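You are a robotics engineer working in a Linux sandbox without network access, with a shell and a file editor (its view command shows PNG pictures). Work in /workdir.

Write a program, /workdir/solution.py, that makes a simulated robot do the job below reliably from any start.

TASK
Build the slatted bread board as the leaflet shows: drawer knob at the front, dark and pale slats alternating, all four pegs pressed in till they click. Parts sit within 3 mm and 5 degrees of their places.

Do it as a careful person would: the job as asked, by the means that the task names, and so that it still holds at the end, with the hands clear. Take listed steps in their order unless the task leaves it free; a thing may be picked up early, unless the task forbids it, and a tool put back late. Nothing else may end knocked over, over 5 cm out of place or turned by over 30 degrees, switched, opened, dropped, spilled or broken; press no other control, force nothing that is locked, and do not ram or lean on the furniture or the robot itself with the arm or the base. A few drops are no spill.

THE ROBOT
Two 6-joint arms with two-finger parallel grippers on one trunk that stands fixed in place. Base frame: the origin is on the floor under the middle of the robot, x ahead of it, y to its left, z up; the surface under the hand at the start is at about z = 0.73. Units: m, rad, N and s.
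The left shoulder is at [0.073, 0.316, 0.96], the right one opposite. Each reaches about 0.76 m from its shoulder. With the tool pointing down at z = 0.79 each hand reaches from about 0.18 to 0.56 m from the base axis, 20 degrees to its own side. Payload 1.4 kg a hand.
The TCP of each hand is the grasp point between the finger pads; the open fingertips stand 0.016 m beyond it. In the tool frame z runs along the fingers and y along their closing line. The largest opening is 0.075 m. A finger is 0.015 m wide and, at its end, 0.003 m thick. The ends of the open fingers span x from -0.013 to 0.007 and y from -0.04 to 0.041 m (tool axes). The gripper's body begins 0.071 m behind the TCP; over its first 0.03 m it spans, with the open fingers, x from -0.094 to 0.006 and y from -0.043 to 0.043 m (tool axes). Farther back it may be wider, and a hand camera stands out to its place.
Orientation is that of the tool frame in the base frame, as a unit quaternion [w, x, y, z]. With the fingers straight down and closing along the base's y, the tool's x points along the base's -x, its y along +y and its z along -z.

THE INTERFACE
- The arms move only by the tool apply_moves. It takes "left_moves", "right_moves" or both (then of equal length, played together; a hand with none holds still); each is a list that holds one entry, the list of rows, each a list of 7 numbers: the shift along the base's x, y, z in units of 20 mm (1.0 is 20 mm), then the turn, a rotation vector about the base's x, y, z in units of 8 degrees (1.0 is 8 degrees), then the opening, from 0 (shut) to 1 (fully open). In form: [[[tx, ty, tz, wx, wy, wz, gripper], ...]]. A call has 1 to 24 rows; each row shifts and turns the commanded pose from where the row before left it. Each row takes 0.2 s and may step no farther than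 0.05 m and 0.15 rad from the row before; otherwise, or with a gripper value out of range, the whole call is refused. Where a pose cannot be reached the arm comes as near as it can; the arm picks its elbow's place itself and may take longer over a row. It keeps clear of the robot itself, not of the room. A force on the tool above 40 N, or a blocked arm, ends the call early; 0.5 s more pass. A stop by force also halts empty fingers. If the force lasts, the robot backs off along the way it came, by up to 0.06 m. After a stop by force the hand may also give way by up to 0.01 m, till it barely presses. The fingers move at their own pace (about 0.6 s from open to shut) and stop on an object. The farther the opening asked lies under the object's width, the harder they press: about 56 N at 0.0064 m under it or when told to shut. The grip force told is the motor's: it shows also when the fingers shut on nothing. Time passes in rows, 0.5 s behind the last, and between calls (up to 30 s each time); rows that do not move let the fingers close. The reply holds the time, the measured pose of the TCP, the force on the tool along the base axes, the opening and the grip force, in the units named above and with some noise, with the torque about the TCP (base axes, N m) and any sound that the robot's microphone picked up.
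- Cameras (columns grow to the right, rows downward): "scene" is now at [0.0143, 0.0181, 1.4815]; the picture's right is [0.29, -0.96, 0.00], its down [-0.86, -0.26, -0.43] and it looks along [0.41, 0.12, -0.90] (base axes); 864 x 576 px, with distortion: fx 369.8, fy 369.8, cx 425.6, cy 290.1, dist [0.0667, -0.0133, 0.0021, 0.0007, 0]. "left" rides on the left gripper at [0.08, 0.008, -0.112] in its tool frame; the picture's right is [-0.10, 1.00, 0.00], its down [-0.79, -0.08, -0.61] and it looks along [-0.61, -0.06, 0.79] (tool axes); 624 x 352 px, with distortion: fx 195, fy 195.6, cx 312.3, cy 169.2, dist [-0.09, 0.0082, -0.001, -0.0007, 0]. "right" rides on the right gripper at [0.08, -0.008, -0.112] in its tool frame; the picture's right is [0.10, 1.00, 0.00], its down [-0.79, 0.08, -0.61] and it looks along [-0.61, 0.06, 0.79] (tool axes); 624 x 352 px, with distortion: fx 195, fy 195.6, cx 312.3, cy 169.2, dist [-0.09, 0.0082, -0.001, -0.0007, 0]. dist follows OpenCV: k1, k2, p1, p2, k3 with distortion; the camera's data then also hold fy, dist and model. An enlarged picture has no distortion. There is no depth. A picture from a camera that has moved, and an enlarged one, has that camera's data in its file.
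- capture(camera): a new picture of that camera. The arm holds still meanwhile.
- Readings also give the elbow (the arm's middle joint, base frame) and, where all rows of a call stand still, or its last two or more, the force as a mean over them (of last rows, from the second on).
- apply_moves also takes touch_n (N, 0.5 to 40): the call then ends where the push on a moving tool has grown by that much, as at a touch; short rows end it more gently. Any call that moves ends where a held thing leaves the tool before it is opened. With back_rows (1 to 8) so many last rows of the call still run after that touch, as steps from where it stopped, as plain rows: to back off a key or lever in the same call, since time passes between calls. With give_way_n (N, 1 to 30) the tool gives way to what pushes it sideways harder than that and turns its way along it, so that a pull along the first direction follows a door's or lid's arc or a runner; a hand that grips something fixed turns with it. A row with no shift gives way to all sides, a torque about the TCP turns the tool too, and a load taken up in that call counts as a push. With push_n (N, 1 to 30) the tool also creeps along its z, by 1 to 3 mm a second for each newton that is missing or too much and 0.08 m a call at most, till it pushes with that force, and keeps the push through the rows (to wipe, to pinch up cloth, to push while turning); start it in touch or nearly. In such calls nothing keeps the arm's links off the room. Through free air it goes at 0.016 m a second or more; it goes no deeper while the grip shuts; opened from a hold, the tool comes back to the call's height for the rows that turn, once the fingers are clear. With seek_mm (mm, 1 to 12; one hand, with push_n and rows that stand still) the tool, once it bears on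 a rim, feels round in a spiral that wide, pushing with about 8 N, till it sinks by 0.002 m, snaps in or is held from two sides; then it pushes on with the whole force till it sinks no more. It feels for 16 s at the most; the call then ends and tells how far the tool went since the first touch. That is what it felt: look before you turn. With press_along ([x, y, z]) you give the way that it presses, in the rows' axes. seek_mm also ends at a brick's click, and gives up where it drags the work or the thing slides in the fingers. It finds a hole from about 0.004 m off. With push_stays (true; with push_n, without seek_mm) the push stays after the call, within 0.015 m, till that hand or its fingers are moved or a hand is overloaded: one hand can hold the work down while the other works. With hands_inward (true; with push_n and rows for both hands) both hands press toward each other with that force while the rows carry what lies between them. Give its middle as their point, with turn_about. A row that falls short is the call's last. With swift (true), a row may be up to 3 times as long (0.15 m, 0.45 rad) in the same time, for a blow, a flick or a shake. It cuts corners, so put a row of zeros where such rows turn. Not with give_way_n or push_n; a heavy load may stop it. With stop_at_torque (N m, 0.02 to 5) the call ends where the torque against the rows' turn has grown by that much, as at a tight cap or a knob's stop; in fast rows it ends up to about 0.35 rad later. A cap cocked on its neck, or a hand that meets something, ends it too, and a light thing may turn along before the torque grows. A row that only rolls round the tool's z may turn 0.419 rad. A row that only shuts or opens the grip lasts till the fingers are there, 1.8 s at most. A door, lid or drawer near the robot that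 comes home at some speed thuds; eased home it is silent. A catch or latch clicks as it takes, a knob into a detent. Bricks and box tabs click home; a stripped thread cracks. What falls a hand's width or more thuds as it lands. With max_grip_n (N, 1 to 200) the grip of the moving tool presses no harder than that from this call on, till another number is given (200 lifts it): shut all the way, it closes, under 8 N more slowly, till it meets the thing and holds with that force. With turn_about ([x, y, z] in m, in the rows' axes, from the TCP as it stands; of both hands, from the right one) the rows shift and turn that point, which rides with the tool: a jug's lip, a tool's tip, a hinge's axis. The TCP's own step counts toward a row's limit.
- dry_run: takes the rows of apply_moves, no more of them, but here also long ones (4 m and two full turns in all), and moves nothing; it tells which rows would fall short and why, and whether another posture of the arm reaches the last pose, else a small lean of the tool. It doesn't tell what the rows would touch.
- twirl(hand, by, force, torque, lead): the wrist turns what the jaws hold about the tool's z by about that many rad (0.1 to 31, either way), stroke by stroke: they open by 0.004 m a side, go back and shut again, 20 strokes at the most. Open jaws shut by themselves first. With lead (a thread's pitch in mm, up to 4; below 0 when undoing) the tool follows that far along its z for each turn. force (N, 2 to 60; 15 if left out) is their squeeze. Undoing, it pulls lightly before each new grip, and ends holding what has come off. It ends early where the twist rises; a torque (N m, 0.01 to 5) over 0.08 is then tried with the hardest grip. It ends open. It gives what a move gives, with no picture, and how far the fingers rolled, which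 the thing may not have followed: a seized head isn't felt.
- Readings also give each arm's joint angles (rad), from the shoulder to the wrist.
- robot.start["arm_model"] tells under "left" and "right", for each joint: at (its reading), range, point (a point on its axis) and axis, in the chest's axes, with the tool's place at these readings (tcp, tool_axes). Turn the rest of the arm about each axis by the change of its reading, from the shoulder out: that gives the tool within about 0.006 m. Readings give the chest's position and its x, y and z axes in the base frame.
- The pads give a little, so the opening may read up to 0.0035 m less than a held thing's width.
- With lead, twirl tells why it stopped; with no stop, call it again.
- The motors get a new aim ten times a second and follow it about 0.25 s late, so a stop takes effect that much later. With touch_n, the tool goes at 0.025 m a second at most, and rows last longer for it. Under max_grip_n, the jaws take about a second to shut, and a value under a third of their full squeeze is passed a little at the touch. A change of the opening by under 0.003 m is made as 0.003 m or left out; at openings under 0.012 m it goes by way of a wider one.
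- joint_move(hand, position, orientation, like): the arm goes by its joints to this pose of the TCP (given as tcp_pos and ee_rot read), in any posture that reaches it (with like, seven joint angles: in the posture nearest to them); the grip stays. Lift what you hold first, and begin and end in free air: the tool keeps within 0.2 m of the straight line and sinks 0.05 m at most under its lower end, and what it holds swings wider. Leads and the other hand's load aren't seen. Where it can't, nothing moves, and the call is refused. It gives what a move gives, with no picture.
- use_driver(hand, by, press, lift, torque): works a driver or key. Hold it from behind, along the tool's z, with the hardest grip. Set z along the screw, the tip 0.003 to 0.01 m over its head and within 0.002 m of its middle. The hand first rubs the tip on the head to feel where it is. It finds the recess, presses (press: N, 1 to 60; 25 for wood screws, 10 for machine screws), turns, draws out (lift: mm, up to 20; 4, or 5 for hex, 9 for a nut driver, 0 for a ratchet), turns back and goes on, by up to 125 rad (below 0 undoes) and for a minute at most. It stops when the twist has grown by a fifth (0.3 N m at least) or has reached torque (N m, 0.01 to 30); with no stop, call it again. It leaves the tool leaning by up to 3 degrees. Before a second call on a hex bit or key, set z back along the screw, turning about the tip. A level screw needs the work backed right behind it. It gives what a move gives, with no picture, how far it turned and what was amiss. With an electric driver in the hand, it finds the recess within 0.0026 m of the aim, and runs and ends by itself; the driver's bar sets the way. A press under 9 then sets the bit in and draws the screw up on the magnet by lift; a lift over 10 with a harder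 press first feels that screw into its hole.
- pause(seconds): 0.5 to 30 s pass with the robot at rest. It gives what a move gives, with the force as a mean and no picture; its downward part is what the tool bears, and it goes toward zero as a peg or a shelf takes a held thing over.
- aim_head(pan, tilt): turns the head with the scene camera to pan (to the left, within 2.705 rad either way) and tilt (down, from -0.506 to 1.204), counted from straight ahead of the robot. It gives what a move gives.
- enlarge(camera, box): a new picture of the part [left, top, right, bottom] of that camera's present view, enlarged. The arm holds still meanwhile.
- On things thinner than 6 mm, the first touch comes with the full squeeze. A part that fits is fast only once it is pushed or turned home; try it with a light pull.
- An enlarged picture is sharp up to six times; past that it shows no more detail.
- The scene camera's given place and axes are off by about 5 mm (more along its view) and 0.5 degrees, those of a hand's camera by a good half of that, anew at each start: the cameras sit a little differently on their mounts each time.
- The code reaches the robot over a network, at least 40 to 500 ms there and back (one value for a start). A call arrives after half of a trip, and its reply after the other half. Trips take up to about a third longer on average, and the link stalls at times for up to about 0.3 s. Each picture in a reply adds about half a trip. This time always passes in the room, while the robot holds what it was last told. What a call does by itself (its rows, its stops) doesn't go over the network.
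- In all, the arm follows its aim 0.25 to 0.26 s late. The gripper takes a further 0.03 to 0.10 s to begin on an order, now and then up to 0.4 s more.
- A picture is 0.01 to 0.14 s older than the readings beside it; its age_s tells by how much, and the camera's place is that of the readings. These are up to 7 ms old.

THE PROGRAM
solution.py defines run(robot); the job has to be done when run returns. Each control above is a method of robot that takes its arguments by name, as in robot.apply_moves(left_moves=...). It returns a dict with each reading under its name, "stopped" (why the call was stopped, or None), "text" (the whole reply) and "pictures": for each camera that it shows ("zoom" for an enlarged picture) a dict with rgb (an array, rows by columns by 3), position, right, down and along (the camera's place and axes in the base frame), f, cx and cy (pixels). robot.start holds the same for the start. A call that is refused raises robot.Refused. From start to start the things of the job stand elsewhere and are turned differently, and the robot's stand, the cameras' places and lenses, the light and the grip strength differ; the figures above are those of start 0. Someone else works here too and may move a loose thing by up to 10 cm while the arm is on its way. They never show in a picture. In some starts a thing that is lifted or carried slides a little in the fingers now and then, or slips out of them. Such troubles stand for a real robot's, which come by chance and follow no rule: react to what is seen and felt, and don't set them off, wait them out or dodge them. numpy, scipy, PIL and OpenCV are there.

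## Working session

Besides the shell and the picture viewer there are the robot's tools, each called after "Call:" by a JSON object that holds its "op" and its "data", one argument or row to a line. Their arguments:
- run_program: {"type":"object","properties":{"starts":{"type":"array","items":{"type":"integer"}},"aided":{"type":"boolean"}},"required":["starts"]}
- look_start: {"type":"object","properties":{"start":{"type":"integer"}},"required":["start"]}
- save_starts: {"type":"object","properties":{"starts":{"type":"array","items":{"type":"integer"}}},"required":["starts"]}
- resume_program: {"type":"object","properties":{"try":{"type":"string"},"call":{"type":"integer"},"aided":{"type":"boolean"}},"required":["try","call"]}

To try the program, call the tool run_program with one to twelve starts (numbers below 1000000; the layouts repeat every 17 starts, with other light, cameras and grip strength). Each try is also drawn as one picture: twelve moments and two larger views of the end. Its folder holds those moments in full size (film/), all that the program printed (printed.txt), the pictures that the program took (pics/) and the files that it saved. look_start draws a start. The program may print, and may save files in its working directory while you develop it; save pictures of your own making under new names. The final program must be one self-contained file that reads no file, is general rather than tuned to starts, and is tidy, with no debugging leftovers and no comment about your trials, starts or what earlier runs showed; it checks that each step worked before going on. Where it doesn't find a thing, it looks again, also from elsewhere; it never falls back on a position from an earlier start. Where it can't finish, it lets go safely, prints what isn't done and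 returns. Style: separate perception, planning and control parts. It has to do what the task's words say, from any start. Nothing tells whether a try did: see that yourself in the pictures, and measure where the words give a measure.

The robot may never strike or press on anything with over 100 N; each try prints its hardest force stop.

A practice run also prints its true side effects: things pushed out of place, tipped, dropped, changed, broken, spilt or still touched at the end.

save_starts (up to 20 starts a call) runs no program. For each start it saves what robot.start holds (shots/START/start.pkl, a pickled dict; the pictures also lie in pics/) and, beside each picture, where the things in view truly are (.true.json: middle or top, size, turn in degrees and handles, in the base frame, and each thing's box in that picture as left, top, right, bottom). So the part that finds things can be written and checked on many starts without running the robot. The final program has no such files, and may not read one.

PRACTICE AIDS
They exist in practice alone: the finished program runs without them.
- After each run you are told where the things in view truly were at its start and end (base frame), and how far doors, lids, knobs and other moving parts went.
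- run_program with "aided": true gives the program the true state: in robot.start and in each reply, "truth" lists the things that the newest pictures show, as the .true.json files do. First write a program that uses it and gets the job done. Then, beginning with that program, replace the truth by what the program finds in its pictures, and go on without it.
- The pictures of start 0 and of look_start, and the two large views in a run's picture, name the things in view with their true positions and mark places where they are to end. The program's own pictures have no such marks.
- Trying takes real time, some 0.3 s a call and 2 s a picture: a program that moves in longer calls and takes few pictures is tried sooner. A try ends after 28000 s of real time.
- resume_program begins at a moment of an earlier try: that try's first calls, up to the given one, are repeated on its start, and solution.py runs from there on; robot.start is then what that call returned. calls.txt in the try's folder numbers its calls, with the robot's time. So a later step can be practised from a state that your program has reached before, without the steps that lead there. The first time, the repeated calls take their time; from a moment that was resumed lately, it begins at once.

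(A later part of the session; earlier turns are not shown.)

```bash
cd /workdir; cat src/60_skills.py
```

```text
# ---------------------------------------------------------------------------
# Control: taking, fitting, sliding and pressing parts
# ---------------------------------------------------------------------------

PARKING = {"left": (0.45, -0.5, 1.45, 1.25, 0, 0), "right": (0, -0.5, 1.45, 1.25, 0, 0)}
TOOL_DOWN = turn(y=np.pi)
CARRIED = spread((0.4, 0.3, 0.8), (0.4, 0.9, 0.4))
PRESSES = (12, 17, 20, 20, 22, 22, 24, 24, 26, 26, 26, 26)  # N
PECKS = np.array([(0, 0, 0), (0, 0, 0), (1.6, 0, 0), (-1.6, 0, 0), (0, 1.6, 0), (0, -1.6, 0)]) * MM

# A gate is a rim that a part has to pass, with the way through it and the height under which
# the part is through (both heights in mm over its seat). Each stage gives the place of the
# part's lowest corner (mm across, along and over the rim), how far the part is tipped toward
# that corner (degrees along and across) and how far it is swung about its middle. The corner
# goes in first and slides up to the walls, which then guide the rest.
Gate = namedtuple("Gate", "rim stages through")
END_FIRST = [(0, -2.5, 2, 2.5, 0, 0), (0, -2.5, -6, 2.5, 0, 0), (0, 2.5, -6, 2.5, 0, 0),
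             (0, 2.5, -7, 0, 0, 0), (0, 0.5, -11, 0, 0, 0)]
SIDE_FIRST = [(-3, -4, 3, 4, 0, 0), (-3, -4, -7, 4, 0, 0), (-3, 5, -7, 4, 0, 0),
              (-3, 5, -8, 0, 0, 0), (-3, 1, -14, 0, 0, 0)]
CORNER_FIRST = [(-2.5, -2.5, 1.5, 2, 16, 0), (-2.5, -2.5, -5.5, 2, 16, 0), (-2.5, 3, -5.5, 2, 16, 0),
                (-2.5, 3, -5.5, 0, 16, 0), (3.5, 3, -6, 0, 16, 0), (3.5, 2.5, -6.5, 0, 14, 1.2),
                (3.5, 2.5, -7, 0, 11, -1.2), (3, 2, -7.5, 0, 7, 1.2), (3, 2, -8, 0, 3, -1.2),
                (1, 1, -9, 0, 0, 0), (0, 0, -13.5, 0, 0, 0)]
RIM_FIRST = [(-2.2, 0, 1.5, 0, 14, 0), (-2.2, 0, -3, 0, 14, 0), (3.5, 0, -3, 0, 14, 0),
             (3.5, 2, -3.5, 0, 12, 0), (3.5, -2, -4, 0, 9, 0), (2.5, 1.5, -4.5, 0, 5, 0),
             (1.5, -1, -5, 0, 2, 0), (0, 0, -7.5, 0, 0, 0)]


def straight(depth):
    return [(0, 0, 1.5, 0, 0, 0), (0, 0, -depth, 0, 0, 0)]


PEG_SET = 30
ONTO_DOWELS = Gate(DOWEL_HEIGHT, straight(DOWEL_HEIGHT + 1.5), 2.5)
INTO_NOTCHES = Gate(NOTCH_DEPTH, CORNER_FIRST, 2.3)
GATES = {
    "rail": [ONTO_DOWELS],
    "back": [Gate(RAIL_HEIGHT, END_FIRST, RAIL_HEIGHT - 6.5), ONTO_DOWELS],
    "drawer": [Gate(RAIL_HEIGHT, SIDE_FIRST, RAIL_HEIGHT - 8), Gate(0, straight(2), 4)],
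    "dark": [INTO_NOTCHES],
    "pale": [INTO_NOTCHES],
    "keeper": [Gate(0, [(0, 0, 5, 0, 0, 0), (0, 0, 0, 0, 0, 0)], 7)],
}
THROUGH_KEEPER = Gate(KEEPER_TOP - PEG_SET, RIM_FIRST, KEEPER_TOP - PEG_SET - 3.8)
INTO_HOLDER = Gate(HOLDER_HEIGHT - 12, RIM_FIRST, HOLDER_HEIGHT - 12 - 3.8)

# One gate on a part's way, with the body that has the gate and the part's seat in that body's frame
Leg = namedtuple("Leg", "host seat gate")


def ends_of(part):
    """The middles of the two ends of a part's underside, or a peg's tip, in its own frame."""
    if part.kind == "peg":
        return np.zeros((1, 3))
    low, high = part.shape.bounds
    along = np.abs(GRIPS[part.kind].site[:3, 1]) * (high - low) / 2
    return (low + high) / 2 * (1, 1, 0) + np.array([-along, along])


def miss_of(part, goal):
    """How far a part's ends are from their places at a goal, in the room's axes."""
    return carry(part.T, ends_of(part)) - carry(goal, ends_of(part))


class Skills:
    def __init__(self, hands, table, eyes, planner):
        self.hands, self.table, self.eyes, self.planner = hands, table, eyes, planner
        self.attempt = None

    def travel(self, hand, goal):
        hand.follow(self.planner.route(hand, goal))

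    def park(self, hand):
        if not hand.parked:
            self.travel(hand, hand.model.true(hand.model.kinematics.forward(np.array(PARKING[hand.side]))))
            hand.parked = True

    def engage(self, hand):
        """Clears the other arm away, and trues this one up if that is still to do."""
        for other in self.hands:
            if other is not hand:
                self.park(other)
        if hand.calibrated:
            return
        side = 1 if hand.side == "left" else -1
        x, y, _ = self.table.base.centre
        hand.opening = FULL_OPENING
        for shift, z, yaw in ((0.05, 0.87, 0), (0.1, 0.85, -50)):
            goal = flat_pose(min(x - 0.07, 0.42), y + side * shift, z, side * yaw * DEG) @ TOOL_DOWN
            while hand.model.room(goal) < 0.1:
                goal = shifted(goal, 0.01 * unit(hand.model.kinematics.foot - goal[:3, 3]) * (1, 1, 0))
            self.travel(hand, goal)
            self.eyes.look(hand)
            if not hand.calibrated and self.eyes.find_fingers(hand):
                hand.calibrated = True
                self.eyes.look(hand)

    def withdraw(self, hand):
        """From wherever a step was broken off: puts back what the hand holds, and parks it."""
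        if hand.parked:
            return
        hand.relax()
        if not hand.load and hand.opening == 0 and hand.width > 3 * MM:
            hand.set_opening(min(hand.width + 6 * MM, FULL_OPENING))
        if hand.frame.T[2, 3] < TABLE_Z + 0.12:
            hand.play(paced([hand.aim, shifted(hand.aim, UP * 35 * MM)], 12 * MM))
        if hand.load:
            self.put_down(hand, self.planner.rest_for(hand))
        self.park(hand)

    def release(self, hand):
        """The last resort: lowers the load onto whatever is under it, and lets go."""
        part = hand.load
        if not part:
            return
        others = [b for b in self.table.obstacles() if b is not part]
        points = carry(part.T, SKINS[part.kind])
        drop = (points[:, 2] - heights(others, points[:, :2])).min()
        hand.trace([shifted(hand.aim, UP * -max(drop, 0))])
        self.let_go(hand, None)

    def search(self, kind):
        """Looks over the table from above the mats and the board, till a loose part of a kind is found."""
        table = self.table
        places = [body.centre for body in table.of_kind("mat", "base")]
        for (x, y, _), heading in itertools.product(places, (70, -70)):
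            T = flat_pose(min(x, 0.45), y, 0.9, heading * DEG) @ TOOL_DOWN
            hand = max(self.hands, key=lambda h: h.model.room(T))
            if hand.model.room(T) > 0:
                self.engage(hand)
                self.travel(hand, T)
                self.eyes.search(hand)
                if table.loose(kind):
                    return
        raise Setback("no %s was found" % kind)

    # -- taking -------------------------------------------------------------

    def grip(self, move):
        """Looks at a part from above it, goes down round it and shuts the fingers."""
        hand, part, planner, eyes = move.hand, move.part, self.planner, self.eyes
        self.engage(hand)
        T = planner.rolled(part, move.grasp, move.roll)
        self.attempt = hand, T
        hand.opening = planner.opening_for(part, T, move.width) or move.width + LETTING_GO
        self.travel(hand, shifted(T, UP * HOVER))
        low = part.corners[:, 2].max() + 5 * MM - carry(T, (0, 0, TIP))[2]
        subject = part.chain()[-1]
        level = subject.kind == "peg" or np.abs(subject.T[2, :3]).max() > 0.9999
        for height, shift in ((low, 3), (0, 1)):
            view = eyes.look(hand)
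            doubt = leeway(subject, shift, 0.6 * shift) if level else spread(shift, 0.5 * shift)
            if not eyes.find_part(hand, view, subject, doubt, () if level else eyes.tiles):
                part.misses += 1
                raise Setback("the %s isn't where it was" % part.kind)
            if height:
                eyes.mind_neighbours(hand, view)
            T = planner.rolled(part, move.grasp, move.roll)
            hand.go(shifted(T, UP * height), 12 * MM)
        hand.settle(T, PADS[None, :3, 3], 1.2 * MM, 2)
        hand.set_opening(0.0)
        note("shut", hand.width / MM, offset(T, hand.frame.T) / spread(1, 1))
        if not -3.5 * MM < hand.width - move.width < 2.5 * MM:
            part.misses += 1
            raise Setback("the fingers missed the %s" % part.kind)
        part.misses = 0

    def take(self, move):
        hand, part = move.hand, move.part
        self.grip(move)
        part.ride_on(hand.frame)
        part.local = self.squared(part, move.grasp)
        hand.load, hand.load_width = part, move.width
        start = hand.aim
        free = shifted(start, UP * (32 if part.kind == "peg" else 10) * MM)
        hand.follow([[start, free], [free, shifted(start, UP * HOVER)]], 14 * MM)
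        doubt = spread((2, 0.6, 1.2), (1 + abs(move.roll) / 3, 1.2, 0.6))
        self.eyes.find_load(hand, [self.eyes.look(hand)], doubt)

    @staticmethod
    def squared(part, grasp):
        """A part's pose in the hand once the pads have squared it up."""
        change = offset(PADS, part.local @ grasp @ PADS)
        if part.kind == "peg":
            change[3:] = 0
        return PADS @ nudge(change * (1, 0, 1, 0, 1, 0)) @ inverse(PADS) @ inverse(grasp)

    # -- putting ------------------------------------------------------------

    def bring(self, hand, T, tolerance, tries):
        """Holds the load at a pose in free air."""
        part = hand.load
        hand.settle(T @ inverse(part.local), carry(part.local, ends_of(part)), tolerance, tries)

    def lead(self, hand, poses, step=3 * MM):
        hand.trace([T @ inverse(hand.load.local) for T in poses], step)

    def let_go(self, hand, parent):
        part = hand.load
        part.ride_on(parent)
        hand.load = None
        hand.set_opening(hand.load_width + LETTING_GO)
        rise = max(part.corners[:, 2].max() + 8 * MM - carry(hand.frame.T, (0, 0, TIP))[2], 15 * MM)
        hand.go(shifted(hand.aim, UP * rise), 10 * MM)
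        return part

    def put_down(self, hand, rest):
        part = hand.load
        self.attempt = hand, rest @ inverse(part.local)
        if part.kind == "peg" and rest[2, 2] > 0.9:
            return self.put_in_holder(hand, rest)
        above = shifted(rest, UP * 22 * MM)
        self.travel(hand, above @ inverse(part.local))
        self.eyes.find_load(hand, [self.eyes.look(hand)], CARRIED)
        self.bring(hand, above, 1.5 * MM, 2)
        down = shifted(rest, UP * -2 * MM) @ inverse(part.local)
        hand.play(paced([hand.aim, down], 5 * MM, ease=False), touch_n=10)
        self.let_go(hand, None).put(rest)

    def put_in_holder(self, hand, rest):
        holder = self.table.nearest("holder", rest[:3, 3])
        self.insert(hand, [Leg(holder, pose(UP * 12 * MM, inverse(holder.T) @ rest), INTO_HOLDER)])
        self.let_go(hand, None).put(rest)

    def put_in(self, hand, seat):
        """Fits the load to the board and lets go of it."""
        part, base = hand.load, self.table.base
        self.attempt = hand, base.T @ seat @ inverse(part.local)
        if part.kind == "peg":
            self.set_peg(hand, seat)
        else:
            self.insert(hand, [Leg(base, seat, gate) for gate in GATES[part.kind]])
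        self.let_go(hand, base)
        part.local = seat.copy()
        if part.kind == "peg":
            self.eyes.find_depth(part, [self.eyes.look(hand, without=[part])], hand.bodies)

    def set_peg(self, hand, seat):
        """Leads a peg through the keeper, which lies loose and slides with it, into the rail."""
        keeper = self.table.nearest("keeper", (self.table.base.T @ seat)[:3, 3])
        over_hole = inverse(keeper.local) @ seat
        over_hole[:2, 3] = 0, np.sign(over_hole[1, 3]) * HOLE_Y * MM
        leg = Leg(keeper, over_hole, THROUGH_KEEPER)
        keeper.trusted = False
        try:
            self.insert(hand, [leg], lambda: self.peck(hand, leg, seat))
        finally:
            keeper.trusted = True
        far_hole = carry(keeper.local, -over_hole[:3, 3] * (1, 1, 0))
        along = (seat[:3, 3] - far_hole) * np.sign(over_hole[1, 3])
        keeper.local = flat_pose(*seat[:2, 3], RAIL_TOP * MM, np.arctan2(-along[0], along[1])) @ pose(
            -over_hole[:3, 3] * (1, 1, 0))

    def peck(self, hand, leg, seat):
        """With a peg in the keeper's hole: draws that over the rail's, and dips till the peg sinks.

        The keeper shows where the peg is better than the peg does, since its height is known.
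        """
        peg, base, keeper = hand.load, self.table.base, leg.host
        rail_top = (RAIL_TOP - PEG_SET) * MM
        poised = shifted(seat, UP * (rail_top + 3 * MM))
        for aside in PECKS:
            self.bring(hand, base.T @ poised, MM, 2)
            self.sight(hand, keeper, True)
            tip = peg.T[:3, 3]
            miss, ray = (keeper.T @ leg.seat)[:2, 3] - tip[:2], unit(tip - hand.camera.T[:3, 3])
            rise = ray[2] * (miss @ ray[:2]) / (ray[:2] @ ray[:2] + 0.15)
            note("peck", aside / MM, "hole", (keeper.local @ leg.seat)[:2, 3] / MM - seat[:2, 3] / MM, "peg", miss / MM, rise / MM, "ray", ray[:2] * 10)
            if np.linalg.norm(miss) > 7 * MM:
                break
            peg.put(shifted(peg.T, np.r_[miss, rise]))
            self.bring(hand, base.T @ shifted(poised, aside), 0.6 * MM, 3)
            self.lead(hand, [base.T @ shifted(poised, aside - UP * 13 * MM)], 2.5 * MM)
            if self.is_below(hand, base.T @ seat, rail_top - 4 * MM):
                self.lead(hand, [base.T @ shifted(seat, UP * -MM)])
                return True
        return False

    def insert(self, hand, legs, finish=lambda: True):
        """Brings the load through its gates to its seat, with a fresh start if it bears on a rim."""
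        part, first = hand.load, legs[0]
        for attempt in range(4):
            ways = [self.way_in(hand, leg, attempt if leg is first else 0) for leg in legs]
            self.line_up(hand, first, ways[0], attempt > 0)
            if all(self.pass_gate(hand, *pair, attempt) for pair in zip(legs, ways)) and finish():
                return
            height = miss_of(part, first.host.T @ first.seat)[:, 2].min()
            hand.trace([shifted(hand.aim, UP * ((first.gate.rim + 17) * MM - height))], 6 * MM)
        raise Setback("the %s didn't go in" % part.kind)

    def way_in(self, hand, leg, attempt):
        """The load's poses at the stages of a gate, in the seat's frame.

        The end at the hand's camera goes first. Later attempts take another corner and a wider sweep.
        """
        part, grasp, goal = hand.load, inverse(hand.load.local), leg.host.T @ leg.seat
        stages = np.array(leg.gate.stages, float) * np.r_[np.full(2, 1.4 if attempt > 1 else 1), 1, 1, 1, 1]
        if part.kind == "peg":
            heading = np.arctan2(-grasp[0, 1], grasp[1, 1])
            corners = [(turn(z=heading + k * np.pi / 2), np.array([4 * MM, 0, 0]), 1, 1) for k in (0, 2, 1, 3)]
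        else:
            axes = pose(R=GRIPS[part.kind].site)
            half = np.abs(carry(inverse(axes), part.shape.corners)).max(0)
            end = np.sign(carry(inverse(part.T @ axes), hand.camera.T[:3, 3])[1])
            corners = [(axes, half * (side, end, 0), side, end) for side in ((1, -1) if stages[0, 4] else (1,))]
        options = []
        for k, (axes, corner, side, end) in enumerate(corners):
            way = np.array([axes @ pose(corner + np.array([side * across, end * along, leg.gate.rim + up]) * MM)
                            @ turn(x=-end * pitch * DEG) @ turn(y=side * roll * DEG) @ pose(-corner)
                            @ turn(z=swing * DEG) @ inverse(axes)
                            for across, along, up, pitch, roll, swing in stages])
            room = hand.model.room(goal @ way @ grasp).min()
            fits = room > 0 and self.planner.clear(goal @ way[len(way) // 3] @ grasp, hand.load_width, [part])
            merit = min(room, 0.15) - 0.06 * (k > 1) - 0.03 * (goal @ way[0] @ grasp)[2, 2]
            options.append((fits, merit, way))
        options.sort(key=lambda option: option[:2], reverse=True)
        return options[attempt % max(sum(option[0] for option in options), 1)][2]

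    def line_up(self, hand, leg, way, again):
        """Holds the load over its first gate and measures both from there."""
        part = hand.load
        T = shifted(leg.host.T @ leg.seat @ way[0], UP * 14 * MM)
        if np.linalg.norm(offset(part.T, T)[:3]) < 40 * MM and miss_of(part, T)[:, 2].min() > -5 * MM and (
                np.linalg.norm(offset(part.T, T)[3:]) < 35 * DEG):
            hand.go(T @ inverse(part.local), 15 * MM)
        else:
            self.travel(hand, T @ inverse(part.local))
        self.sight(hand, leg.host, False, 6 * MM * (again and part.kind != "peg"))

    def sight(self, hand, host, close, slid=0.0):
        """Measures the load, which may have slid along itself, and what it is to go into."""
        part, base, eyes, box = hand.load, self.table.base, self.eyes, WIDE_VIEW
        if close:
            ends = carry(part.T, ends_of(part))
            near = ends[np.linalg.norm(ends - hand.camera.T[:3, 3], axis=1).argmin()]
            if part.kind == "drawer":
                near = near + part.T[:3, :3] @ (0, -0.08, 0)
            around = np.array(list(itertools.product((-0.02, 0.02), (-0.02, 0.02), (-0.015, 0.015))))
            box = eyes.close_box(hand, np.vstack([near + around, hand.frame.T[:3, 3]]))
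        view, doubt = eyes.look(hand, box), leeway(base, 0.7, 0.15) if close else leeway(base, 2, 0.5)
        found = base not in host.chain() or eyes.find_part(hand, view, base, doubt)
        from_above = eyes.second_view(hand)
        if not (found or from_above):
            raise Setback("the base isn't where it was")
        if host is not base and not any(eyes.find_part(hand, view, host, leeway(host, *doubt))
                                        for doubt in ((2, 0.5), (6, 2.5))):
            raise Setback("the %s isn't where it was" % host.kind)
        doubt = CARRIED * (2 if part.kind == "peg" else 1) + (slid, 0, 0, 0, 0, 0)
        if not eyes.find_load(hand, [view] + from_above, doubt):
            raise Setback("the %s has shifted in the fingers" % part.kind)

    def pass_gate(self, hand, leg, way, attempt):
        """Leads the load through a gate; at a plain one it also feels about for the opening."""
        part, (host, seat, gate) = hand.load, leg
        self.bring(hand, shifted(host.T @ seat @ way[0], UP * 2.5 * MM), 1.2 * MM, 2)
        self.sight(hand, host, True)
        way = host.T @ seat @ way
        self.bring(hand, way[0], 0.6 * MM, 3)
        note("aimed", miss_of(part, way[0]) / MM)
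        self.lead(hand, way[1:], 2.5 * MM)
        through = (gate.through + 0.3 * attempt) * MM
        if self.is_below(hand, host.T @ seat, through):
            return True
        if len(way) > 2 or not gate.rim:
            return False
        touching = shifted(way[0], UP * -4.5 * MM)
        middle = carry(touching, ends_of(part)).mean(0)
        self.lead(hand, [pose(middle + radius * np.array([np.cos(a), np.sin(a), 0]))
                         @ turn(z=radius / 0.15 * np.sin(2.5 * a)) @ pose(-middle) @ touching
                         for a, radius in zip(np.arange(36) * np.pi / 3, np.linspace(1.5, 4.5, 36) * MM)]
                  + [touching, way[-1]], 5 * MM)
        return self.is_below(hand, host.T @ seat, through)

    def is_below(self, hand, goal, height):
        """Whether the load is seen to have sunk to some height over a goal.

        The soft arm's readings hide much of a blockage, and a bar pivots between the pads:
        so it is judged by a picture, and near the grip.
        """
        part = hand.load
        note("felt", miss_of(part, goal) / MM)
        self.eyes.look(hand, bent=True)
        points = np.zeros((1, 3))
        if part.kind != "peg":
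            along, gripped = GRIPS[part.kind].site[:3, 1], (inverse(part.local) @ PADS)[:3, 3]
            points = np.array([gripped - 0.04 * along, gripped + 0.04 * along, points[0]])
        miss = carry(part.T, points) - carry(goal, points)
        note("gate", height / MM, miss / MM)
        return miss[:, 2].max() < height and np.linalg.norm(miss[:, :2], axis=1).max() < 8 * MM

    # -- sliding and pressing -------------------------------------------------

    def slide(self, move, body, goal, tolerance):
        """Grips a part and slides the body that it belongs to over what it rests on.

        It goes in short steps, each led by as much as the soft arm trailed in the one before.
        """
        hand = move.hand
        self.grip(move)
        start, hold = body.T, inverse(body.T) @ hand.frame.T
        way = offset(start, goal)
        count = int(np.linalg.norm(way[:2]) / (12 * MM) + abs(way[5]) / (5 * DEG)) + 1
        for k in range(1, count + 13):
            lag = hand.aim[:3, 3] - hand.frame.T[:3, 3]
            twist = hand.aim @ inverse(hand.frame.T)
            if np.linalg.norm(lag) > 90 * MM or np.linalg.norm(rotvec(twist)) > 25 * DEG:
                raise Setback("the %s doesn't slide" % body.kind)
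            T = between(start, goal, min(k / count, 1)) @ hold
            lag[2] = np.clip(lag[2], -10 * MM, -3 * MM)
            hand.trace([pose(T[:3, 3] + lag, twist @ T)], 6 * MM)
            now = hand.frame.T @ inverse(hold)
            body.put(flat_pose(*now[:2, 3], start[2, 3], yaw_of(now)))
            miss = offset(goal, body.T)
            note("slid", offset(goal, now) / spread(1, 1), lag / MM, rotvec(twist) / DEG)
            if k >= count and np.linalg.norm(miss[:2]) + 0.1 * abs(miss[5]) < tolerance:
                break
        hand.trace([shifted(body.T @ hold, UP * -MM)])
        hand.set_opening(move.width + 2 * LETTING_GO)
        hand.go(shifted(hand.aim, UP * HOVER), 15 * MM)

    def press(self, peg):
        """Presses a peg's head with the shut fingertips till it clicks; tells if it did.

        A peg that leans jams, so the fingertips are watched and steered to stay over its hole.
        """
        base, eyes = self.table.base, self.eyes
        peg.local[2, 3] = PEG_SET * MM
        hand, T = self.planner.press_for(peg)
        self.attempt, hold = (hand, T), inverse(peg.T) @ T
        self.engage(hand)
        hand.opening = 0.0
        self.travel(hand, shifted(T, UP * 25 * MM))
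        for height in (11 * MM, 6 * MM):
            eyes.find_part(hand, eyes.look(hand, without=[peg]), base, leeway(base, 2, 0.5))
            hand.settle(shifted(peg.T @ hold, UP * height), FINGERTIP[None], 0.8 * MM, 3)
        T, aside, depth = peg.T @ hold, np.zeros(2), PEG_SET * MM
        head = carry(T, FINGERTIP)
        note("press", hand.side, hand.model.kinematics.levers(T, FINGERTIP) / MM)
        hand.play([None] * 12, push_n=4, press_along=[0, 0, -1])
        for force in PRESSES:
            felt = carry(hand.frame.T, FINGERTIP) - head
            eyes.look(hand, without=[peg], bent=True)
            seen = carry(hand.frame.T, FINGERTIP) - head
            note("pressing", force, "felt", felt / MM, "seen", seen / MM, "aside", aside / MM, hand.reply[hand.side + "_wrist_force"])
            if np.linalg.norm(seen[:2]) > 8 * MM:
                break
            aside, depth = np.clip(aside - 1.5 * seen[:2], -12 * MM, 12 * MM), PEG_SET * MM + seen[2]
            hand.trace([hand.model.kinematics.pushing(shifted(T, (*aside, felt[2])), FINGERTIP, force)], 4 * MM)
            if hand.heard_click():
                depth = PEG_Z * MM
                break
        hand.relax()
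        hand.go(shifted(hand.aim, UP * 25 * MM), 10 * MM)
        peg.local[2, 3] = depth
        if depth < (PEG_Z + 1) * MM:
            return True
        hand.mishaps.append(T)
        return False
```

```bash
cd /workdir; cat src/70_job.py src/27_table.py
```

```text
# ---------------------------------------------------------------------------
# The job
# ---------------------------------------------------------------------------

# seats: the poses, in the base's frame, in which a part may be left at this place
Place = namedtuple("Place", "name kind seats")


def place(name, kind, xyz, yaws):
    return Place(name, kind, np.array([flat_pose(*np.array(xyz) * MM, yaw * DEG) for yaw in yaws]))


SIDES = (("right", 1), ("left", -1))
STEPS = [
    [place(side + " rail", "rail", (s * RAIL_X, 0, BASE_TOP), [90 + 90 * s]) for side, s in SIDES],
    [place("back rail", "back", (0, BACK_Y, BASE_TOP), (90, -90))],
    [place("drawer", "drawer", (0, -0.4, BASE_TOP), [0])],
    [place("dark slat %d" % (k + 4), "dark", (0, k * NOTCH_PITCH, SLAT_Z), (90, -90)) for k in (3, 1, -1, -3)],
    [place("pale slat %d" % (k + 4), "pale", (0, k * NOTCH_PITCH, SLAT_Z), (90, -90)) for k in (2, 0, -2)],
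    [place(side + " keeper", "keeper", (s * RAIL_X, 0, RAIL_TOP), (0, 180)) for side, s in SIDES],
    [place("%s %s peg" % (end, side), "peg", (s * RAIL_X, e * HOLE_Y, PEG_SET), range(0, 360, 10))
     for end, e in (("back", 1), ("front", -1)) for side, s in SIDES],
]
SLIDING = {"drawer": 2.0 * MM, "keeper": 3.5 * MM}  # parts that nothing locates, and how far off they may lie
HEAD_AIMS = ((0.15, 1.1), (0.0, 1.0), (0.35, 1.0), (0.15, 1.2))
PATIENCE, MOST_SETBACKS = 7, 40


def note(*words):
    pass


class Job:
    def __init__(self, robot):
        self.robot = robot
        self.hands = [Hand(robot, side) for side in ("left", "right")]
        self.table = Table()
        self.eyes = Eyes(robot, self.hands, self.table)
        self.planner = Planner(self.hands, self.table)
        self.skills = Skills(self.hands, self.table, self.eyes, self.planner)
        self.head_aims, self.trouble = itertools.cycle(HEAD_AIMS), None
        self.done, self.checked, self.clicked = {}, set(), set()

    def open_places(self, step):
        return [spot for spot in step if spot.name not in self.done]

    # -- keeping track --------------------------------------------------------

    def take_stock(self):
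        """Clears the hands away and brings the model of the table up to date."""
        for hand in self.hands:
            self.skills.withdraw(hand)
        if self.table.base is None:
            self.eyes.aim_head(*next(self.head_aims))
            if not self.eyes.first_survey():
                raise Setback("the mats or the base weren't found")
        else:
            if not self.eyes.view_table(whole=True):
                raise Setback("the board wasn't found")
            self.check_parts()
            self.eyes.survey()
            for spot in next(filter(None, map(self.open_places, STEPS)), ()):
                self.recognise(spot)
        self.table.bound()

    def inspect(self):
        for hand in self.hands:
            self.skills.park(hand)
        self.skills.attempt = None
        if not (self.eyes.view_table(whole=False) and self.check_parts()):
            raise Setback("a part isn't in its place")

    def check_parts(self):
        """Measures the parts that are new or could have moved; those out of place count as loose again."""
        all_well = True
        for spot in itertools.chain(*STEPS):
            part = self.done.get(spot.name)
            if part is None or (spot.name in self.checked and part.kind not in ("peg", *SLIDING)):
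                continue
            if self.is_seated(part, spot):
                self.checked.add(spot.name)
                continue
            all_well = False
            del self.done[spot.name]
            self.checked.discard(spot.name)
            self.clicked.discard(spot.name)
            part.ride_on(None)
        return all_well

    def is_seated(self, part, spot):
        known = spot.name in self.checked
        if part.kind == "peg":
            share = self.eyes.find_depth(part, self.eyes.tiles)
            return share > (0.25 if known else 0.45) and part.local[2, 3] < (RAIL_TOP - 4) * MM
        before = part.local
        share = self.eyes.stray_of(part)
        if share < 0.5:
            part.local = before
            return known and share > 0.25
        seat, miss = self.nearest_seat(part, spot)
        if part.kind not in SLIDING and miss < 2.5 * MM:
            part.local = seat.copy()
        return miss < SLIDING.get(part.kind, 2.5 * MM)

    def nearest_seat(self, part, spot):
        """The seat that a part is nearest to, and how far its ends are off along any of the base's axes."""
        base = self.table.base.T
        misses = [np.abs(miss_of(part, base @ seat) @ base[:3, :3]).max() for seat in spot.seats]
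        return spot.seats[np.argmin(misses)], min(misses)

    def recognise(self, spot):
        """A part that was lost on its way may have come to sit in its place."""
        table = self.table
        if spot.kind == "peg" and len(table.of_kind("peg")) < KIT["peg"]:
            peg = Body("peg", spot.seats[0], table.base)
            table.bodies.append(peg)
            if self.eyes.find_depth(peg, self.eyes.tiles) < 0.55:
                table.bodies.remove(peg)
            elif peg.local[2, 3] < (RAIL_TOP - 4) * MM:
                self.done[spot.name] = peg
            else:
                peg.ride_on(None)
        for part in table.loose(spot.kind) if spot.kind != "peg" else ():
            if self.nearest_seat(part, spot)[1] < 1.8 * MM:
                part.ride_on(table.base)
                self.done[spot.name] = part

    # -- building ---------------------------------------------------------------

    def parts_for(self, spots):
        """The loose parts to choose from; one that lies on the board has to be cleared first."""
        table, kind = self.table, spots[0].kind
        if not table.loose(kind):
            self.skills.search(kind)
        parts = sorted(table.loose(kind), key=lambda b: b.centre[0])
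        astray = [b for b in parts if footprint_has(table.base, b.centre, 10 * MM)]
        there = (table.base.T @ spots[0].seats[0])[:3, 3]
        return [min(astray, key=lambda b: np.linalg.norm(b.centre - there))] if astray else parts

    def fill(self, spots):
        """Takes a part to one of these places, or to where it can be taken better."""
        table, planner, skills = self.table, self.planner, self.skills
        parts = self.parts_for(spots)
        if spots[0].kind in SLIDING and self.slide_home(parts[0], spots[0]):
            return
        options = [(planner.move_for(parts, table.base.T @ s.seats), s) for s in spots]
        options = [option for option in options if option[0]]
        if not options:
            raise Setback("no way was found to fit the " + spots[0].name)
        move, spot = max(options, key=lambda option: option[0].cost)
        hand, part = move.hand, move.part
        note("MOVE", spot.name, hand.side, move.cost, move.roll, move.rest is not None, "w", move.width / MM, "p", angle_between(-move.grasp[:3, 2], UP) / DEG)
        skills.take(move)
        goals = table.base.T @ spot.seats if move.rest is None else move.rest[None]
        k = planner.goal_for(hand, goals)
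        if k is None:
            skills.put_down(hand, planner.rest_for(hand))
        elif move.rest is not None:
            skills.put_down(hand, move.rest)
        else:
            skills.put_in(hand, spot.seats[k])
            self.done[spot.name] = part

    def slide_home(self, part, spot):
        """Slides a part that lies flat close by its place; tells if it is such a one."""
        goal = self.table.base.T @ self.nearest_seat(part, spot)[0]
        near = (np.abs(offset(goal, part.T)) < spread((20, 40, 2), (1.5, 1.5, 12))).all()
        move = near and self.planner.direct(part, goal[None])
        if move:
            note("SLIDE", spot.name, offset(goal, part.T) / spread(1, 1))
            self.skills.slide(move, part, goal, 1.2 * MM)
            part.ride_on(self.table.base)
            self.done[spot.name] = part
        return bool(move)

    def draw_board_near(self):
        """Slides the board toward the robot, by a rail, till both arms can work on all of it."""
        table, base = self.table, self.table.base
        mats = table.of_kind("mat")
        front = min(mat.corners[:, 0].min() for mat in mats)
        heading = np.mean([yaw_of(mat.T) for mat in mats])
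        middle = np.mean([mat.T[:2, 3] for mat in mats], 0)
        x = max(0.39, front + 0.085)
        goal = flat_pose(x, middle[1] + (x - middle[0]) * np.tan(heading), TABLE_Z, heading - np.pi / 2)
        way = offset(base.T, goal)
        if abs(way[1]) < 15 * MM and abs(way[5]) < 7 * DEG:
            return
        moves = (self.planner.direct(rail, (goal @ rail.local)[None], TOWING_GRASPS)
                 for rail in table.of_kind("rail"))
        move = min(filter(None, moves), key=lambda m: m.cost, default=None)
        if move:
            note("DRAG", move.hand.side, move.cost, way / spread(1, 1))
            self.checked.clear()
            self.skills.slide(move, base, goal, 9 * MM)
            self.inspect()

    def build(self):
        for number, step in enumerate(STEPS):
            if all(spot.name in self.checked for spot in step):
                continue
            if number == 1 and self.open_places(step):
                self.draw_board_near()
            for _ in range(3 * len(step)):
                spots = self.open_places(step)
                if spots:
                    self.fill(spots if number == 0 else spots[:1])
            if self.open_places(step):
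                raise Setback("a part couldn't be brought to its place")
            self.inspect()
        for spot in STEPS[-1]:
            if spot.name not in self.clicked and self.skills.press(self.done[spot.name]):
                self.clicked.add(spot.name)
        self.inspect()
        if len(self.clicked) < len(STEPS[-1]):
            raise Setback("a peg didn't click")

    def work(self):
        """Builds on till the board is done, or setbacks come with no progress between them."""
        best, in_a_row = 0, 0
        for _ in range(MOST_SETBACKS):
            try:
                self.take_stock()
                self.build()
                return True
            except (Setback, self.robot.Refused) as setback:
                note("SETBACK", setback)
                self.trouble = setback
            if self.skills.attempt:
                hand, T = self.skills.attempt
                hand.mishaps.append(T)
                self.skills.attempt = None
            progress = len(self.done) + len(self.checked) + len(self.clicked)
            best, in_a_row = max(best, progress), 1 if progress > best else in_a_row + 1
            if in_a_row == PATIENCE:
                break
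        return False

    def give_up(self):
        for hand in self.hands:
            for step in (self.skills.withdraw, self.skills.release, self.skills.withdraw):
                try:
                    step(hand)
                except (Setback, self.robot.Refused):
                    continue
        left = [spot.name for spot in itertools.chain(*STEPS) if spot.name not in self.checked]
        left += ["pressing the " + spot.name for spot in STEPS[-1] if spot.name not in self.clicked]
        print("Stopped, because %s. Not done: %s." % (self.trouble, ", ".join(left) or "the last check"))


def run(robot):
    job = Job(robot)
    if job.work():
        print("The bread board is built, and all four pegs have clicked.")
    else:
        job.give_up()
class Table:
    """What is known to be on the table."""

    CELL = 4 * MM

    def __init__(self):
        self.bodies, self.racks, self.lost, self.base = [], [], [], None
        self.area = np.array([0.12, -0.75]), np.array([0.8, 0.8])
        self.fence = -0.45, 1.0, 0.7  # to the right, to the left and ahead

    def of_kind(self, *kinds):
        return [b for b in self.bodies if b.kind in kinds]

    def loose(self, *kinds):
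        return [b for b in self.of_kind(*kinds) if b.parent is None]

    def nearest(self, kind, point):
        return min(self.of_kind(kind), key=lambda b: np.linalg.norm(b.centre - point))

    def board(self):
        return [b for b in self.bodies if self.base in b.chain()]

    def obstacles(self):
        return self.bodies + self.racks

    def bound(self):
        """Keeps the work over the mats and the kit: a wall or the leaflet may stand beyond them."""
        mats = np.vstack([mat.corners for mat in self.of_kind("mat")])[:, :2]
        things = np.vstack([body.corners for body in self.bodies])[:, :2]
        self.area = mats.min(0) - (0.08, 0.1), mats.max(0) + (0.08, 0.1)
        low = np.minimum(mats.min(0) - 0.09, things.min(0) - 0.04)
        high = np.maximum(mats.max(0) + (0.1, 0.15), things.max(0) + 0.04)
        self.fence = min(low[1], -0.42), max(high[1], 0.6), high[0]

    def add_racks(self):
        """Slats and keeper strips lie across two bars each."""
        for kinds in (("dark", "pale"), ("keeper",)):
            parts = [b for b in self.of_kind(*kinds) if on_rack(b)]
            if not parts:
                continue
            heading = np.median([(yaw_of(b.T) + np.pi / 2) % np.pi - np.pi / 2 for b in parts])
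            across, along = (np.array([b.T[:2, 3] for b in parts]) @ rotation(UP * heading)[:2, :2]).T
            shape = Shape()
            for y in np.median(along) / MM + np.array([-60, 60]):
                shape.box((across.min() / MM - 24, across.max() / MM + 24), (y - 5, y + 5), (-8, 0), "pale")
            self.racks.append(Body("rack", flat_pose(0, 0, RACK_Z, heading), shape=shape))

    def cells(self, xy):
        low, high = self.area
        return tuple(np.moveaxis(np.rint((np.clip(xy, low, high) - low) / self.CELL).astype(int), -1, 0))

    def floor_plan(self, part):
        """The height of what a part could be put on, and where something else is in the way."""
        size = np.array(self.cells(self.area[1])) + 1
        levels, blocked = np.full(size, TABLE_Z, np.float32), np.ones(size, np.uint8)

        def draw(picture, points, value):
            outline = np.array(self.cells(points[:, :2]), np.int32).T[:, ::-1].copy()
            cv2.fillConvexPoly(picture, cv2.convexHull(outline), float(value))

        mats = np.vstack([mat.corners for mat in self.of_kind("mat")])
        for shift in (-0.02, 0.0):
            draw(blocked, mats + (shift, 0, 0), 0)
        for body in self.obstacles():
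            for k, piece in enumerate(body.shape.pieces if body is not part else ()):
                points = carry(body.T, piece)
                if body.kind in ("mat", "base") and k == 0:
                    draw(levels, points, points[:, 2].max())
                elif np.ptp(piece[:, 2]) > 1.2 * MM:
                    draw(blocked, points, 1)
        return levels, blocked > 0
```

```bash
cd /workdir; cat src/20_fit.py
```

```text
# ---------------------------------------------------------------------------
# Perception: fitting edge models to pictures
# ---------------------------------------------------------------------------

class Frame:
    """A pose that rides on a parent frame, or on the room if it has none."""

    def __init__(self, local, parent=None):
        self.local, self.parent = local.copy(), parent

    @property
    def T(self):
        return self.local if self.parent is None else self.parent.T @ self.local

    def put(self, T):
        self.local = T.copy() if self.parent is None else inverse(self.parent.T) @ T

    def ride_on(self, parent):
        T = self.T
        self.parent = parent
        self.put(T)

    def chain(self):
        return [self] + (self.parent.chain() if self.parent else [])


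PROBE_GRID = np.array(list(itertools.product((0, 0.5, 1), np.linspace(0, 1, 7), (0, 1))))


class Body(Frame):
    """A thing with a shape. Only a trusted body serves to find other things' places."""

    def __init__(self, kind, local, parent=None, shape=None, trusted=True):
        super().__init__(local, parent)
        self.kind, self.trusted, self.misses = kind, trusted, 0
        self.shape = shape or SHAPES[kind]

    @property
    def corners(self):
        return carry(self.T, self.shape.corners)

    @property
    def probes(self):
        """A coarse grid of points through the body."""
        low, high = self.shape.bounds
        return carry(self.T, low + (high - low) * PROBE_GRID)

    @property
    def centre(self):
        return carry(self.T, np.mean(self.shape.bounds, 0))


def camera_pose(picture):
    u, _, vt = np.linalg.svd(np.c_[picture["right"], picture["down"], picture["along"]])
    return pose(picture["position"], u @ vt)


class View:
    """An undistorted picture and the frame of the camera that took it."""

    def __init__(self, picture, frame):
        self.frame, self.rgb = frame, picture["rgb"]
        self.image = cv2.GaussianBlur(self.rgb.astype(np.float32), (0, 0), 0.7)
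        self.f = float(picture["f"])
        self.middle = np.array([picture["cx"], picture["cy"]], float)
        self.size = np.array(self.rgb.shape[1::-1])

    def project(self, points):
        local = carry(inverse(self.frame.T), points)
        depth = local[..., 2]
        return local[..., :2] / np.maximum(depth, 1e-3)[..., None] * self.f + self.middle, depth

    def shows(self, points, margin=3):
        uv, depth = self.project(points)
        return (depth > 0.02) & ((uv > margin) & (uv < self.size - 1 - margin)).all(-1)

    def rays(self, uv):
        """Directions through pixels, scaled to unit depth."""
        return np.c_[(uv - self.middle) / self.f, np.ones(len(uv))] @ self.frame.T[:3, :3].T

    def sample(self, uv):
        uv = uv.astype(np.float32)
        return cv2.remap(self.image, uv[..., 0], uv[..., 1], cv2.INTER_LINEAR,
                         borderMode=cv2.BORDER_REPLICATE)


def cast(origin, rays, bodies):
    """Depth, shaded colour and body number (-1: table) that each ray meets first."""
    depth = np.where(rays[:, 2] < -1e-3, (TABLE_Z - origin[2]) / np.minimum(rays[:, 2], -1e-3), 9.0)
    colour = np.tile(np.array(COLOURS["table"], float), (len(rays), 1))
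    owner = np.full(len(rays), -1)
    for number, body in enumerate(bodies):
        T = body.T
        start, local = (origin - T[:3, 3]) @ T[:3, :3], rays @ T[:3, :3]
        reciprocal = 1 / np.where(np.abs(local) < 1e-9, 1e-9, local)

        def through(low, high, among):
            a, b = (low - start) * reciprocal[among], (high - start) * reciprocal[among]
            enter, leave = np.minimum(a, b).max(1), np.maximum(a, b).min(1)
            return among[(enter <= leave) & (leave > 0) & (enter < depth[among])]

        near = through(*body.shape.bounds, np.arange(len(rays)))
        for planes, albedo, low, high in body.shape.solids if len(near) else ():
            some = through(low, high, near)
            if not len(some):
                continue
            slope = local[some] @ planes[:, :3].T
            slope[np.abs(slope) < 1e-9] = 1e-9
            t = -(planes[:, :3] @ start + planes[:, 3]) / slope
            entries = np.where(slope < 0, t, -np.inf)
            enter, leave = entries.max(1), np.where(slope > 0, t, np.inf).min(1)
            hit = (enter <= leave) & (enter > 0) & (enter < depth[some])
            rise = planes[entries.argmax(1)[hit], :3] @ T[2, :3]
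            some = some[hit]
            depth[some], owner[some] = enter[hit], number
            colour[some] = albedo * (0.62 + 0.38 * rise)[:, None]
    return depth, colour, owner


def outline_points(view, body, gap):
    """Points about gap pixels apart on all edges of a body, with tangents, in its frame."""
    shape, to_camera = body.shape, inverse(view.frame.T) @ body.T
    eye = inverse(to_camera)[:3, 3]
    lines = list(shape.lines)
    for foot, top, radius in shape.tubes:
        axis = unit(top - foot)
        toward = (eye - foot) - axis * ((eye - foot) @ axis)
        sine = radius / max(np.linalg.norm(toward), 1e-6)
        for side in (-1, 1) if sine < 0.9 else ():
            out = unit(toward) * sine + side * np.sqrt(1 - sine ** 2) * np.cross(axis, unit(toward))
            lines.append((foot + out * radius, top + out * radius))
    points, tangents = [], []
    if lines:
        ends = np.array(lines)
        seen = carry(to_camera, ends)
        scale = view.f / np.maximum(seen[..., 2].mean(1), 0.08)
        along = ends[:, 1] - ends[:, 0]
        counts = np.clip(np.linalg.norm(along, axis=1) * scale / gap, 1, 60).astype(int)
        line = np.repeat(np.arange(len(lines)), counts)
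        part = (np.concatenate([np.arange(n) for n in counts]) + 0.5) / counts[line]
        points.append(ends[line, 0] + part[:, None] * along[line])
        tangents.append(unit(along)[line])
    for centre, across, radius in shape.rings:
        size = radius * view.f / max(carry(to_camera, centre)[2], 0.05)
        if size > 2.5:
            count = int(np.clip(9 * size / gap, 8, 28))
            a = np.arange(count) * 2 * np.pi / count
            points.append(centre + radius * np.c_[np.cos(a), np.sin(a)] @ across.T)
            tangents.append(np.c_[-np.sin(a), np.cos(a)] @ across.T)
    if not points:
        return np.zeros((0, 3)), np.zeros((0, 3))
    return np.vstack(points), np.vstack(tangents)


CONTRAST = np.array([[0.33, 0.34, 0.33], [1.1, 0.0, -1.1], [-0.8, 1.6, -0.8]])
RECESS_SHADE = 0.3


class Edges:
    """The model edges that a view should show, and how strong an edge the
    picture has at each distance up to reach pixels from them."""

    def __init__(self, view, bodies, measured, reach, gap):
        self.view, self.reach, self.bodies = view, reach, bodies
        local, heading, world, ahead, owner = [], [], [], [], []
        for body in measured:
            points, tangents = outline_points(view, body, gap)
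            local.append(points)
            heading.append(tangents)
            world.append(carry(body.T, points))
            ahead.append(carry(body.T, points + 1e-4 * tangents))
            owner.append(np.full(len(points), bodies.index(body)))
        local, heading, world, ahead, owner = map(np.concatenate, (local, heading, world, ahead, owner))
        uv, depth = view.project(world)
        along = view.project(ahead)[0] - uv
        steep = np.linalg.norm(along, axis=1) < 0.25e-4 * view.f / np.maximum(depth, 1e-3)
        keep = view.shows(world) & ~steep
        local, heading, owner, uv, depth = (x[keep] for x in (local, heading, owner, uv, depth))
        normal = unit(along[keep]) @ np.array([[0.0, 1.0], [-1.0, 0.0]])

        sides = np.vstack([uv + k * normal for k in (-2.2, -0.5, 0.5, 2.2)])
        met, colour, met_owner = cast(view.frame.T[:3, 3], view.rays(sides), bodies)
        met, met_owner = met.reshape(4, -1), met_owner.reshape(4, -1)
        shade = np.log(colour + 12).reshape(4, -1, 3) @ CONTRAST.T
        built = np.array([b.kind != "mat" for b in bodies] + [False])[met_owner]
        shade[..., 0] -= RECESS_SHADE * (built & (met > depth + 5 * MM))
        step, wide_step = shade[2] - shade[1], shade[3] - shade[0]
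        slack = 0.7 * MM + 3 * depth / view.f
        on_it = ((met_owner[1:3] == owner) & (np.abs(met[1:3] - depth) < 3 * slack)).any(0)
        hiding = np.array([b.kind == "robot" for b in bodies] + [False])[met_owner].any(0)
        keep = (on_it & (met[1:3].min(0) > depth - 3 * slack) & ~hiding
                & (np.linalg.norm(step, axis=1) > 0.1)
                & (np.linalg.norm(wide_step - step, axis=1) < 0.6 * np.linalg.norm(step, axis=1)))
        self.local, self.heading, self.owner = local[keep], heading[keep], owner[keep]
        self.uv, self.normal, self.depth = uv[keep], normal[keep], depth[keep]
        self.noise = np.hypot(0.5, 0.2 * MM * view.f / self.depth)
        self.strength = self._profiles(step[keep])

    def _profiles(self, step):
        if not len(step):
            return np.zeros((0, 2 * self.reach + 1))
        distances = np.arange(-self.reach - 3, self.reach + 4)
        rgb = self.view.sample(self.uv[:, None] + distances[:, None] * self.normal[:, None])
        change = np.gradient(rgb, axis=1) / (gaussian_filter1d(rgb, 4, axis=1) + 12) @ CONTRAST.T
        wanted = unit(step * (0.7, 1, 1))
        agreeing = np.einsum("ntc,nc->nt", change, wanted)
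        purity = agreeing / (np.linalg.norm(change, axis=2) + 1e-6)
        size = np.minimum(np.linalg.norm(step, axis=1), 0.8)[:, None]
        strength = np.maximum(agreeing, 0) * np.clip(purity / 0.6, 0, 1) / (0.2 * size)
        return strength[:, 3:-3]

    def peaks(self, count=4):
        """Distances and weights of the strongest edges across each model point."""
        s = self.strength
        before, here, after = s[:, :-2], s[:, 1:-1], s[:, 2:]
        height = np.where((here > before) & (here >= after) & (here > 0.15), here, 0)
        best = np.argsort(-height, axis=1)[:, :count]
        before, here, after, height = (np.take_along_axis(x, best, 1)
                                       for x in (before, here, after, height))
        fine = 0.5 * (after - before) / np.maximum(2 * here - before - after, 1e-6)
        return best + 1 - self.reach + np.clip(fine, -0.5, 0.5), np.tanh(1.5 * height)

    def linearise(self, frames):
        """How far the points have moved across their edges, and the derivative by the frames."""
        poses = np.array([b.T for b in self.bodies])[self.owner]
        world = np.einsum("nij,nj->ni", poses[:, :3, :3], self.local) + poses[:, :3, 3]
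        uv, depth = self.view.project(world)
        moved = ((uv - self.uv) * self.normal).sum(1)
        slope = np.c_[self.normal * self.view.f, -((uv - self.view.middle) * self.normal).sum(1)]
        slope = (slope / np.maximum(depth, 0.02)[:, None]) @ self.view.frame.T[:3, :3].T
        jacobian = np.zeros((len(world), 6 * len(frames)))
        for k, frame in enumerate(frames):
            sign = np.array([frame in b.chain() for b in self.bodies], float)[self.owner]
            sign -= frame in self.view.frame.chain()
            some = np.flatnonzero(sign)
            T, pull = frame.T, slope[some] * sign[some, None]
            jacobian[some, 6 * k:6 * k + 3] = pull @ T[:3, :3]
            jacobian[some, 6 * k + 3:6 * k + 6] = np.cross(world[some] - T[:3, 3], pull) @ T[:3, :3]
        return moved, jacobian


class Fit:
    """Moves the free frames till the bodies' edges lie on those of the pictures.

    free maps each frame to the spread of its present pose, which is its prior.
    """

    def __init__(self, views, bodies, free, measured=None):
        self.views, self.bodies, self.frames = views, list(bodies), list(free)
        self.measured = list(measured or [b for b in bodies if b.trusted])
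        self.priors = [f.local.copy() for f in self.frames]
        self.sigma = np.concatenate([free[f] for f in self.frames] or [[]])
        self.covariance = np.diag(self.sigma ** 2)
        self.edges = []

    def measure(self, reach, gap):
        """reach is the search distance in metres at the depth of the measured bodies."""
        self.edges = []
        for view in self.views:
            shown = [b for b in self.measured if view.shows(b.probes).any()]
            if shown:
                depth = max(np.median([view.project(b.centre)[1] for b in shown]), 0.1)
                pixels = int(np.clip(reach * view.f / depth, 5, 70))
                self.edges.append(Edges(view, self.bodies, shown, pixels, gap))

    def apply(self, change):
        for frame, six in zip(self.frames, change.reshape(-1, 6)):
            frame.local = frame.local @ nudge(six)

    def strayed(self):
        return np.concatenate([offset(p, f.local) for p, f in zip(self.priors, self.frames)])

    def undo(self):
        for frame, prior in zip(self.frames, self.priors):
            frame.local = prior.copy()

    def search(self, reach, tries=1500):
        """Tries poses drawn from the priors, narrowing down on the best."""
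        self.measure(reach, 16)
        random = np.random.default_rng(0)
        jacobians = [e.linearise(self.frames)[1].astype(np.float32) for e in self.edges]
        start = self.strayed()
        draws = random.normal(size=(tries, len(self.sigma))) * self.sigma - start
        draws[0] = 0
        for blur in (0.12, 0.07, 0.04, 0.02):
            score = -0.5 * (((draws + start) / self.sigma) ** 2).sum(1)
            for e, jacobian in zip(self.edges, jacobians):
                width = max(blur * e.reach, 1.0)
                soft = gaussian_filter1d(np.tanh(1.5 * e.strength), width, axis=1, mode="constant")
                soft = np.pad(np.tanh(soft * (0.6 + 0.8 * width)), ((0, 0), (1, 1)))
                at = np.rint(jacobian @ draws.T.astype(np.float32)).astype(int) + e.reach + 1
                score += np.take_along_axis(soft, np.clip(at, 0, 2 * e.reach + 2), 1).sum(0)
            best = draws[np.argsort(-score)[:tries // 40]]
            parents = best[random.integers(len(best), size=(3, tries))]
            draws = (parents[0] + 0.5 * (parents[1] - parents[2])
                     + random.normal(size=draws.shape) * self.sigma * blur)
            draws[:len(best)] = best
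        self.apply(best[0])
        return self

    def refine(self, *reaches):
        for reach in reaches:
            self.measure(reach, 7 if reach < 2 * MM else 12)
            peaks = [e.peaks() for e in self.edges]
            for narrowing in (0.6, 0.45, 0.3, 0.2, 0.12, 0.08):
                normal = np.diag(self.sigma ** -2.0)
                pull = -self.strayed() / self.sigma ** 2
                for e, (distance, weight) in zip(self.edges, peaks):
                    moved, jacobian = e.linearise(self.frames)
                    width = np.maximum(narrowing * e.reach, 1.6 * e.noise)[:, None]
                    miss = distance - moved[:, None]
                    like = weight * np.exp(-0.5 * (miss / width) ** 2)
                    total = like.sum(1)
                    miss = (like * miss).sum(1) / np.maximum(total, 1e-9)
                    weighted = jacobian.T * (total / (total + 0.25) / (2.5 * e.noise) ** 2)
                    normal += weighted @ jacobian
                    pull += weighted @ miss
                self.covariance = np.linalg.inv(normal)
                self.apply(self.covariance @ pull)
        return self

    def support(self, chosen=lambda edges: edges.owner >= 0):
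        """The share of the visible edge points that the pictures bear out, and their count."""
        good = count = 0
        for e in self.edges:
            distance, weight = e.peaks()
            miss = np.abs(distance - e.linearise([])[0][:, None])
            found = ((miss < 2.2 * e.noise[:, None]) & (weight > 0.3)).any(1)[chosen(e)]
            good, count = good + found.sum(), count + len(found)
        return good / max(count, 1), count

    def quality(self, part):
        """The support for one part; a bar's ends have to be right as well as its sides."""
        share, count = self.support()
        if part.kind not in ("base", "peg"):
            axis = 0 if part.kind == "drawer" else 1
            end = part.shape.bounds[1][axis] - 20 * MM
            ends, seen = self.support(
                lambda e: (np.abs(e.local[:, axis]) > end) & (np.abs(e.heading[:, axis]) < 0.7))
            share = min(share, ends + 0.15) if seen > 2 else share
        return share if count >= 10 else 0.0
```

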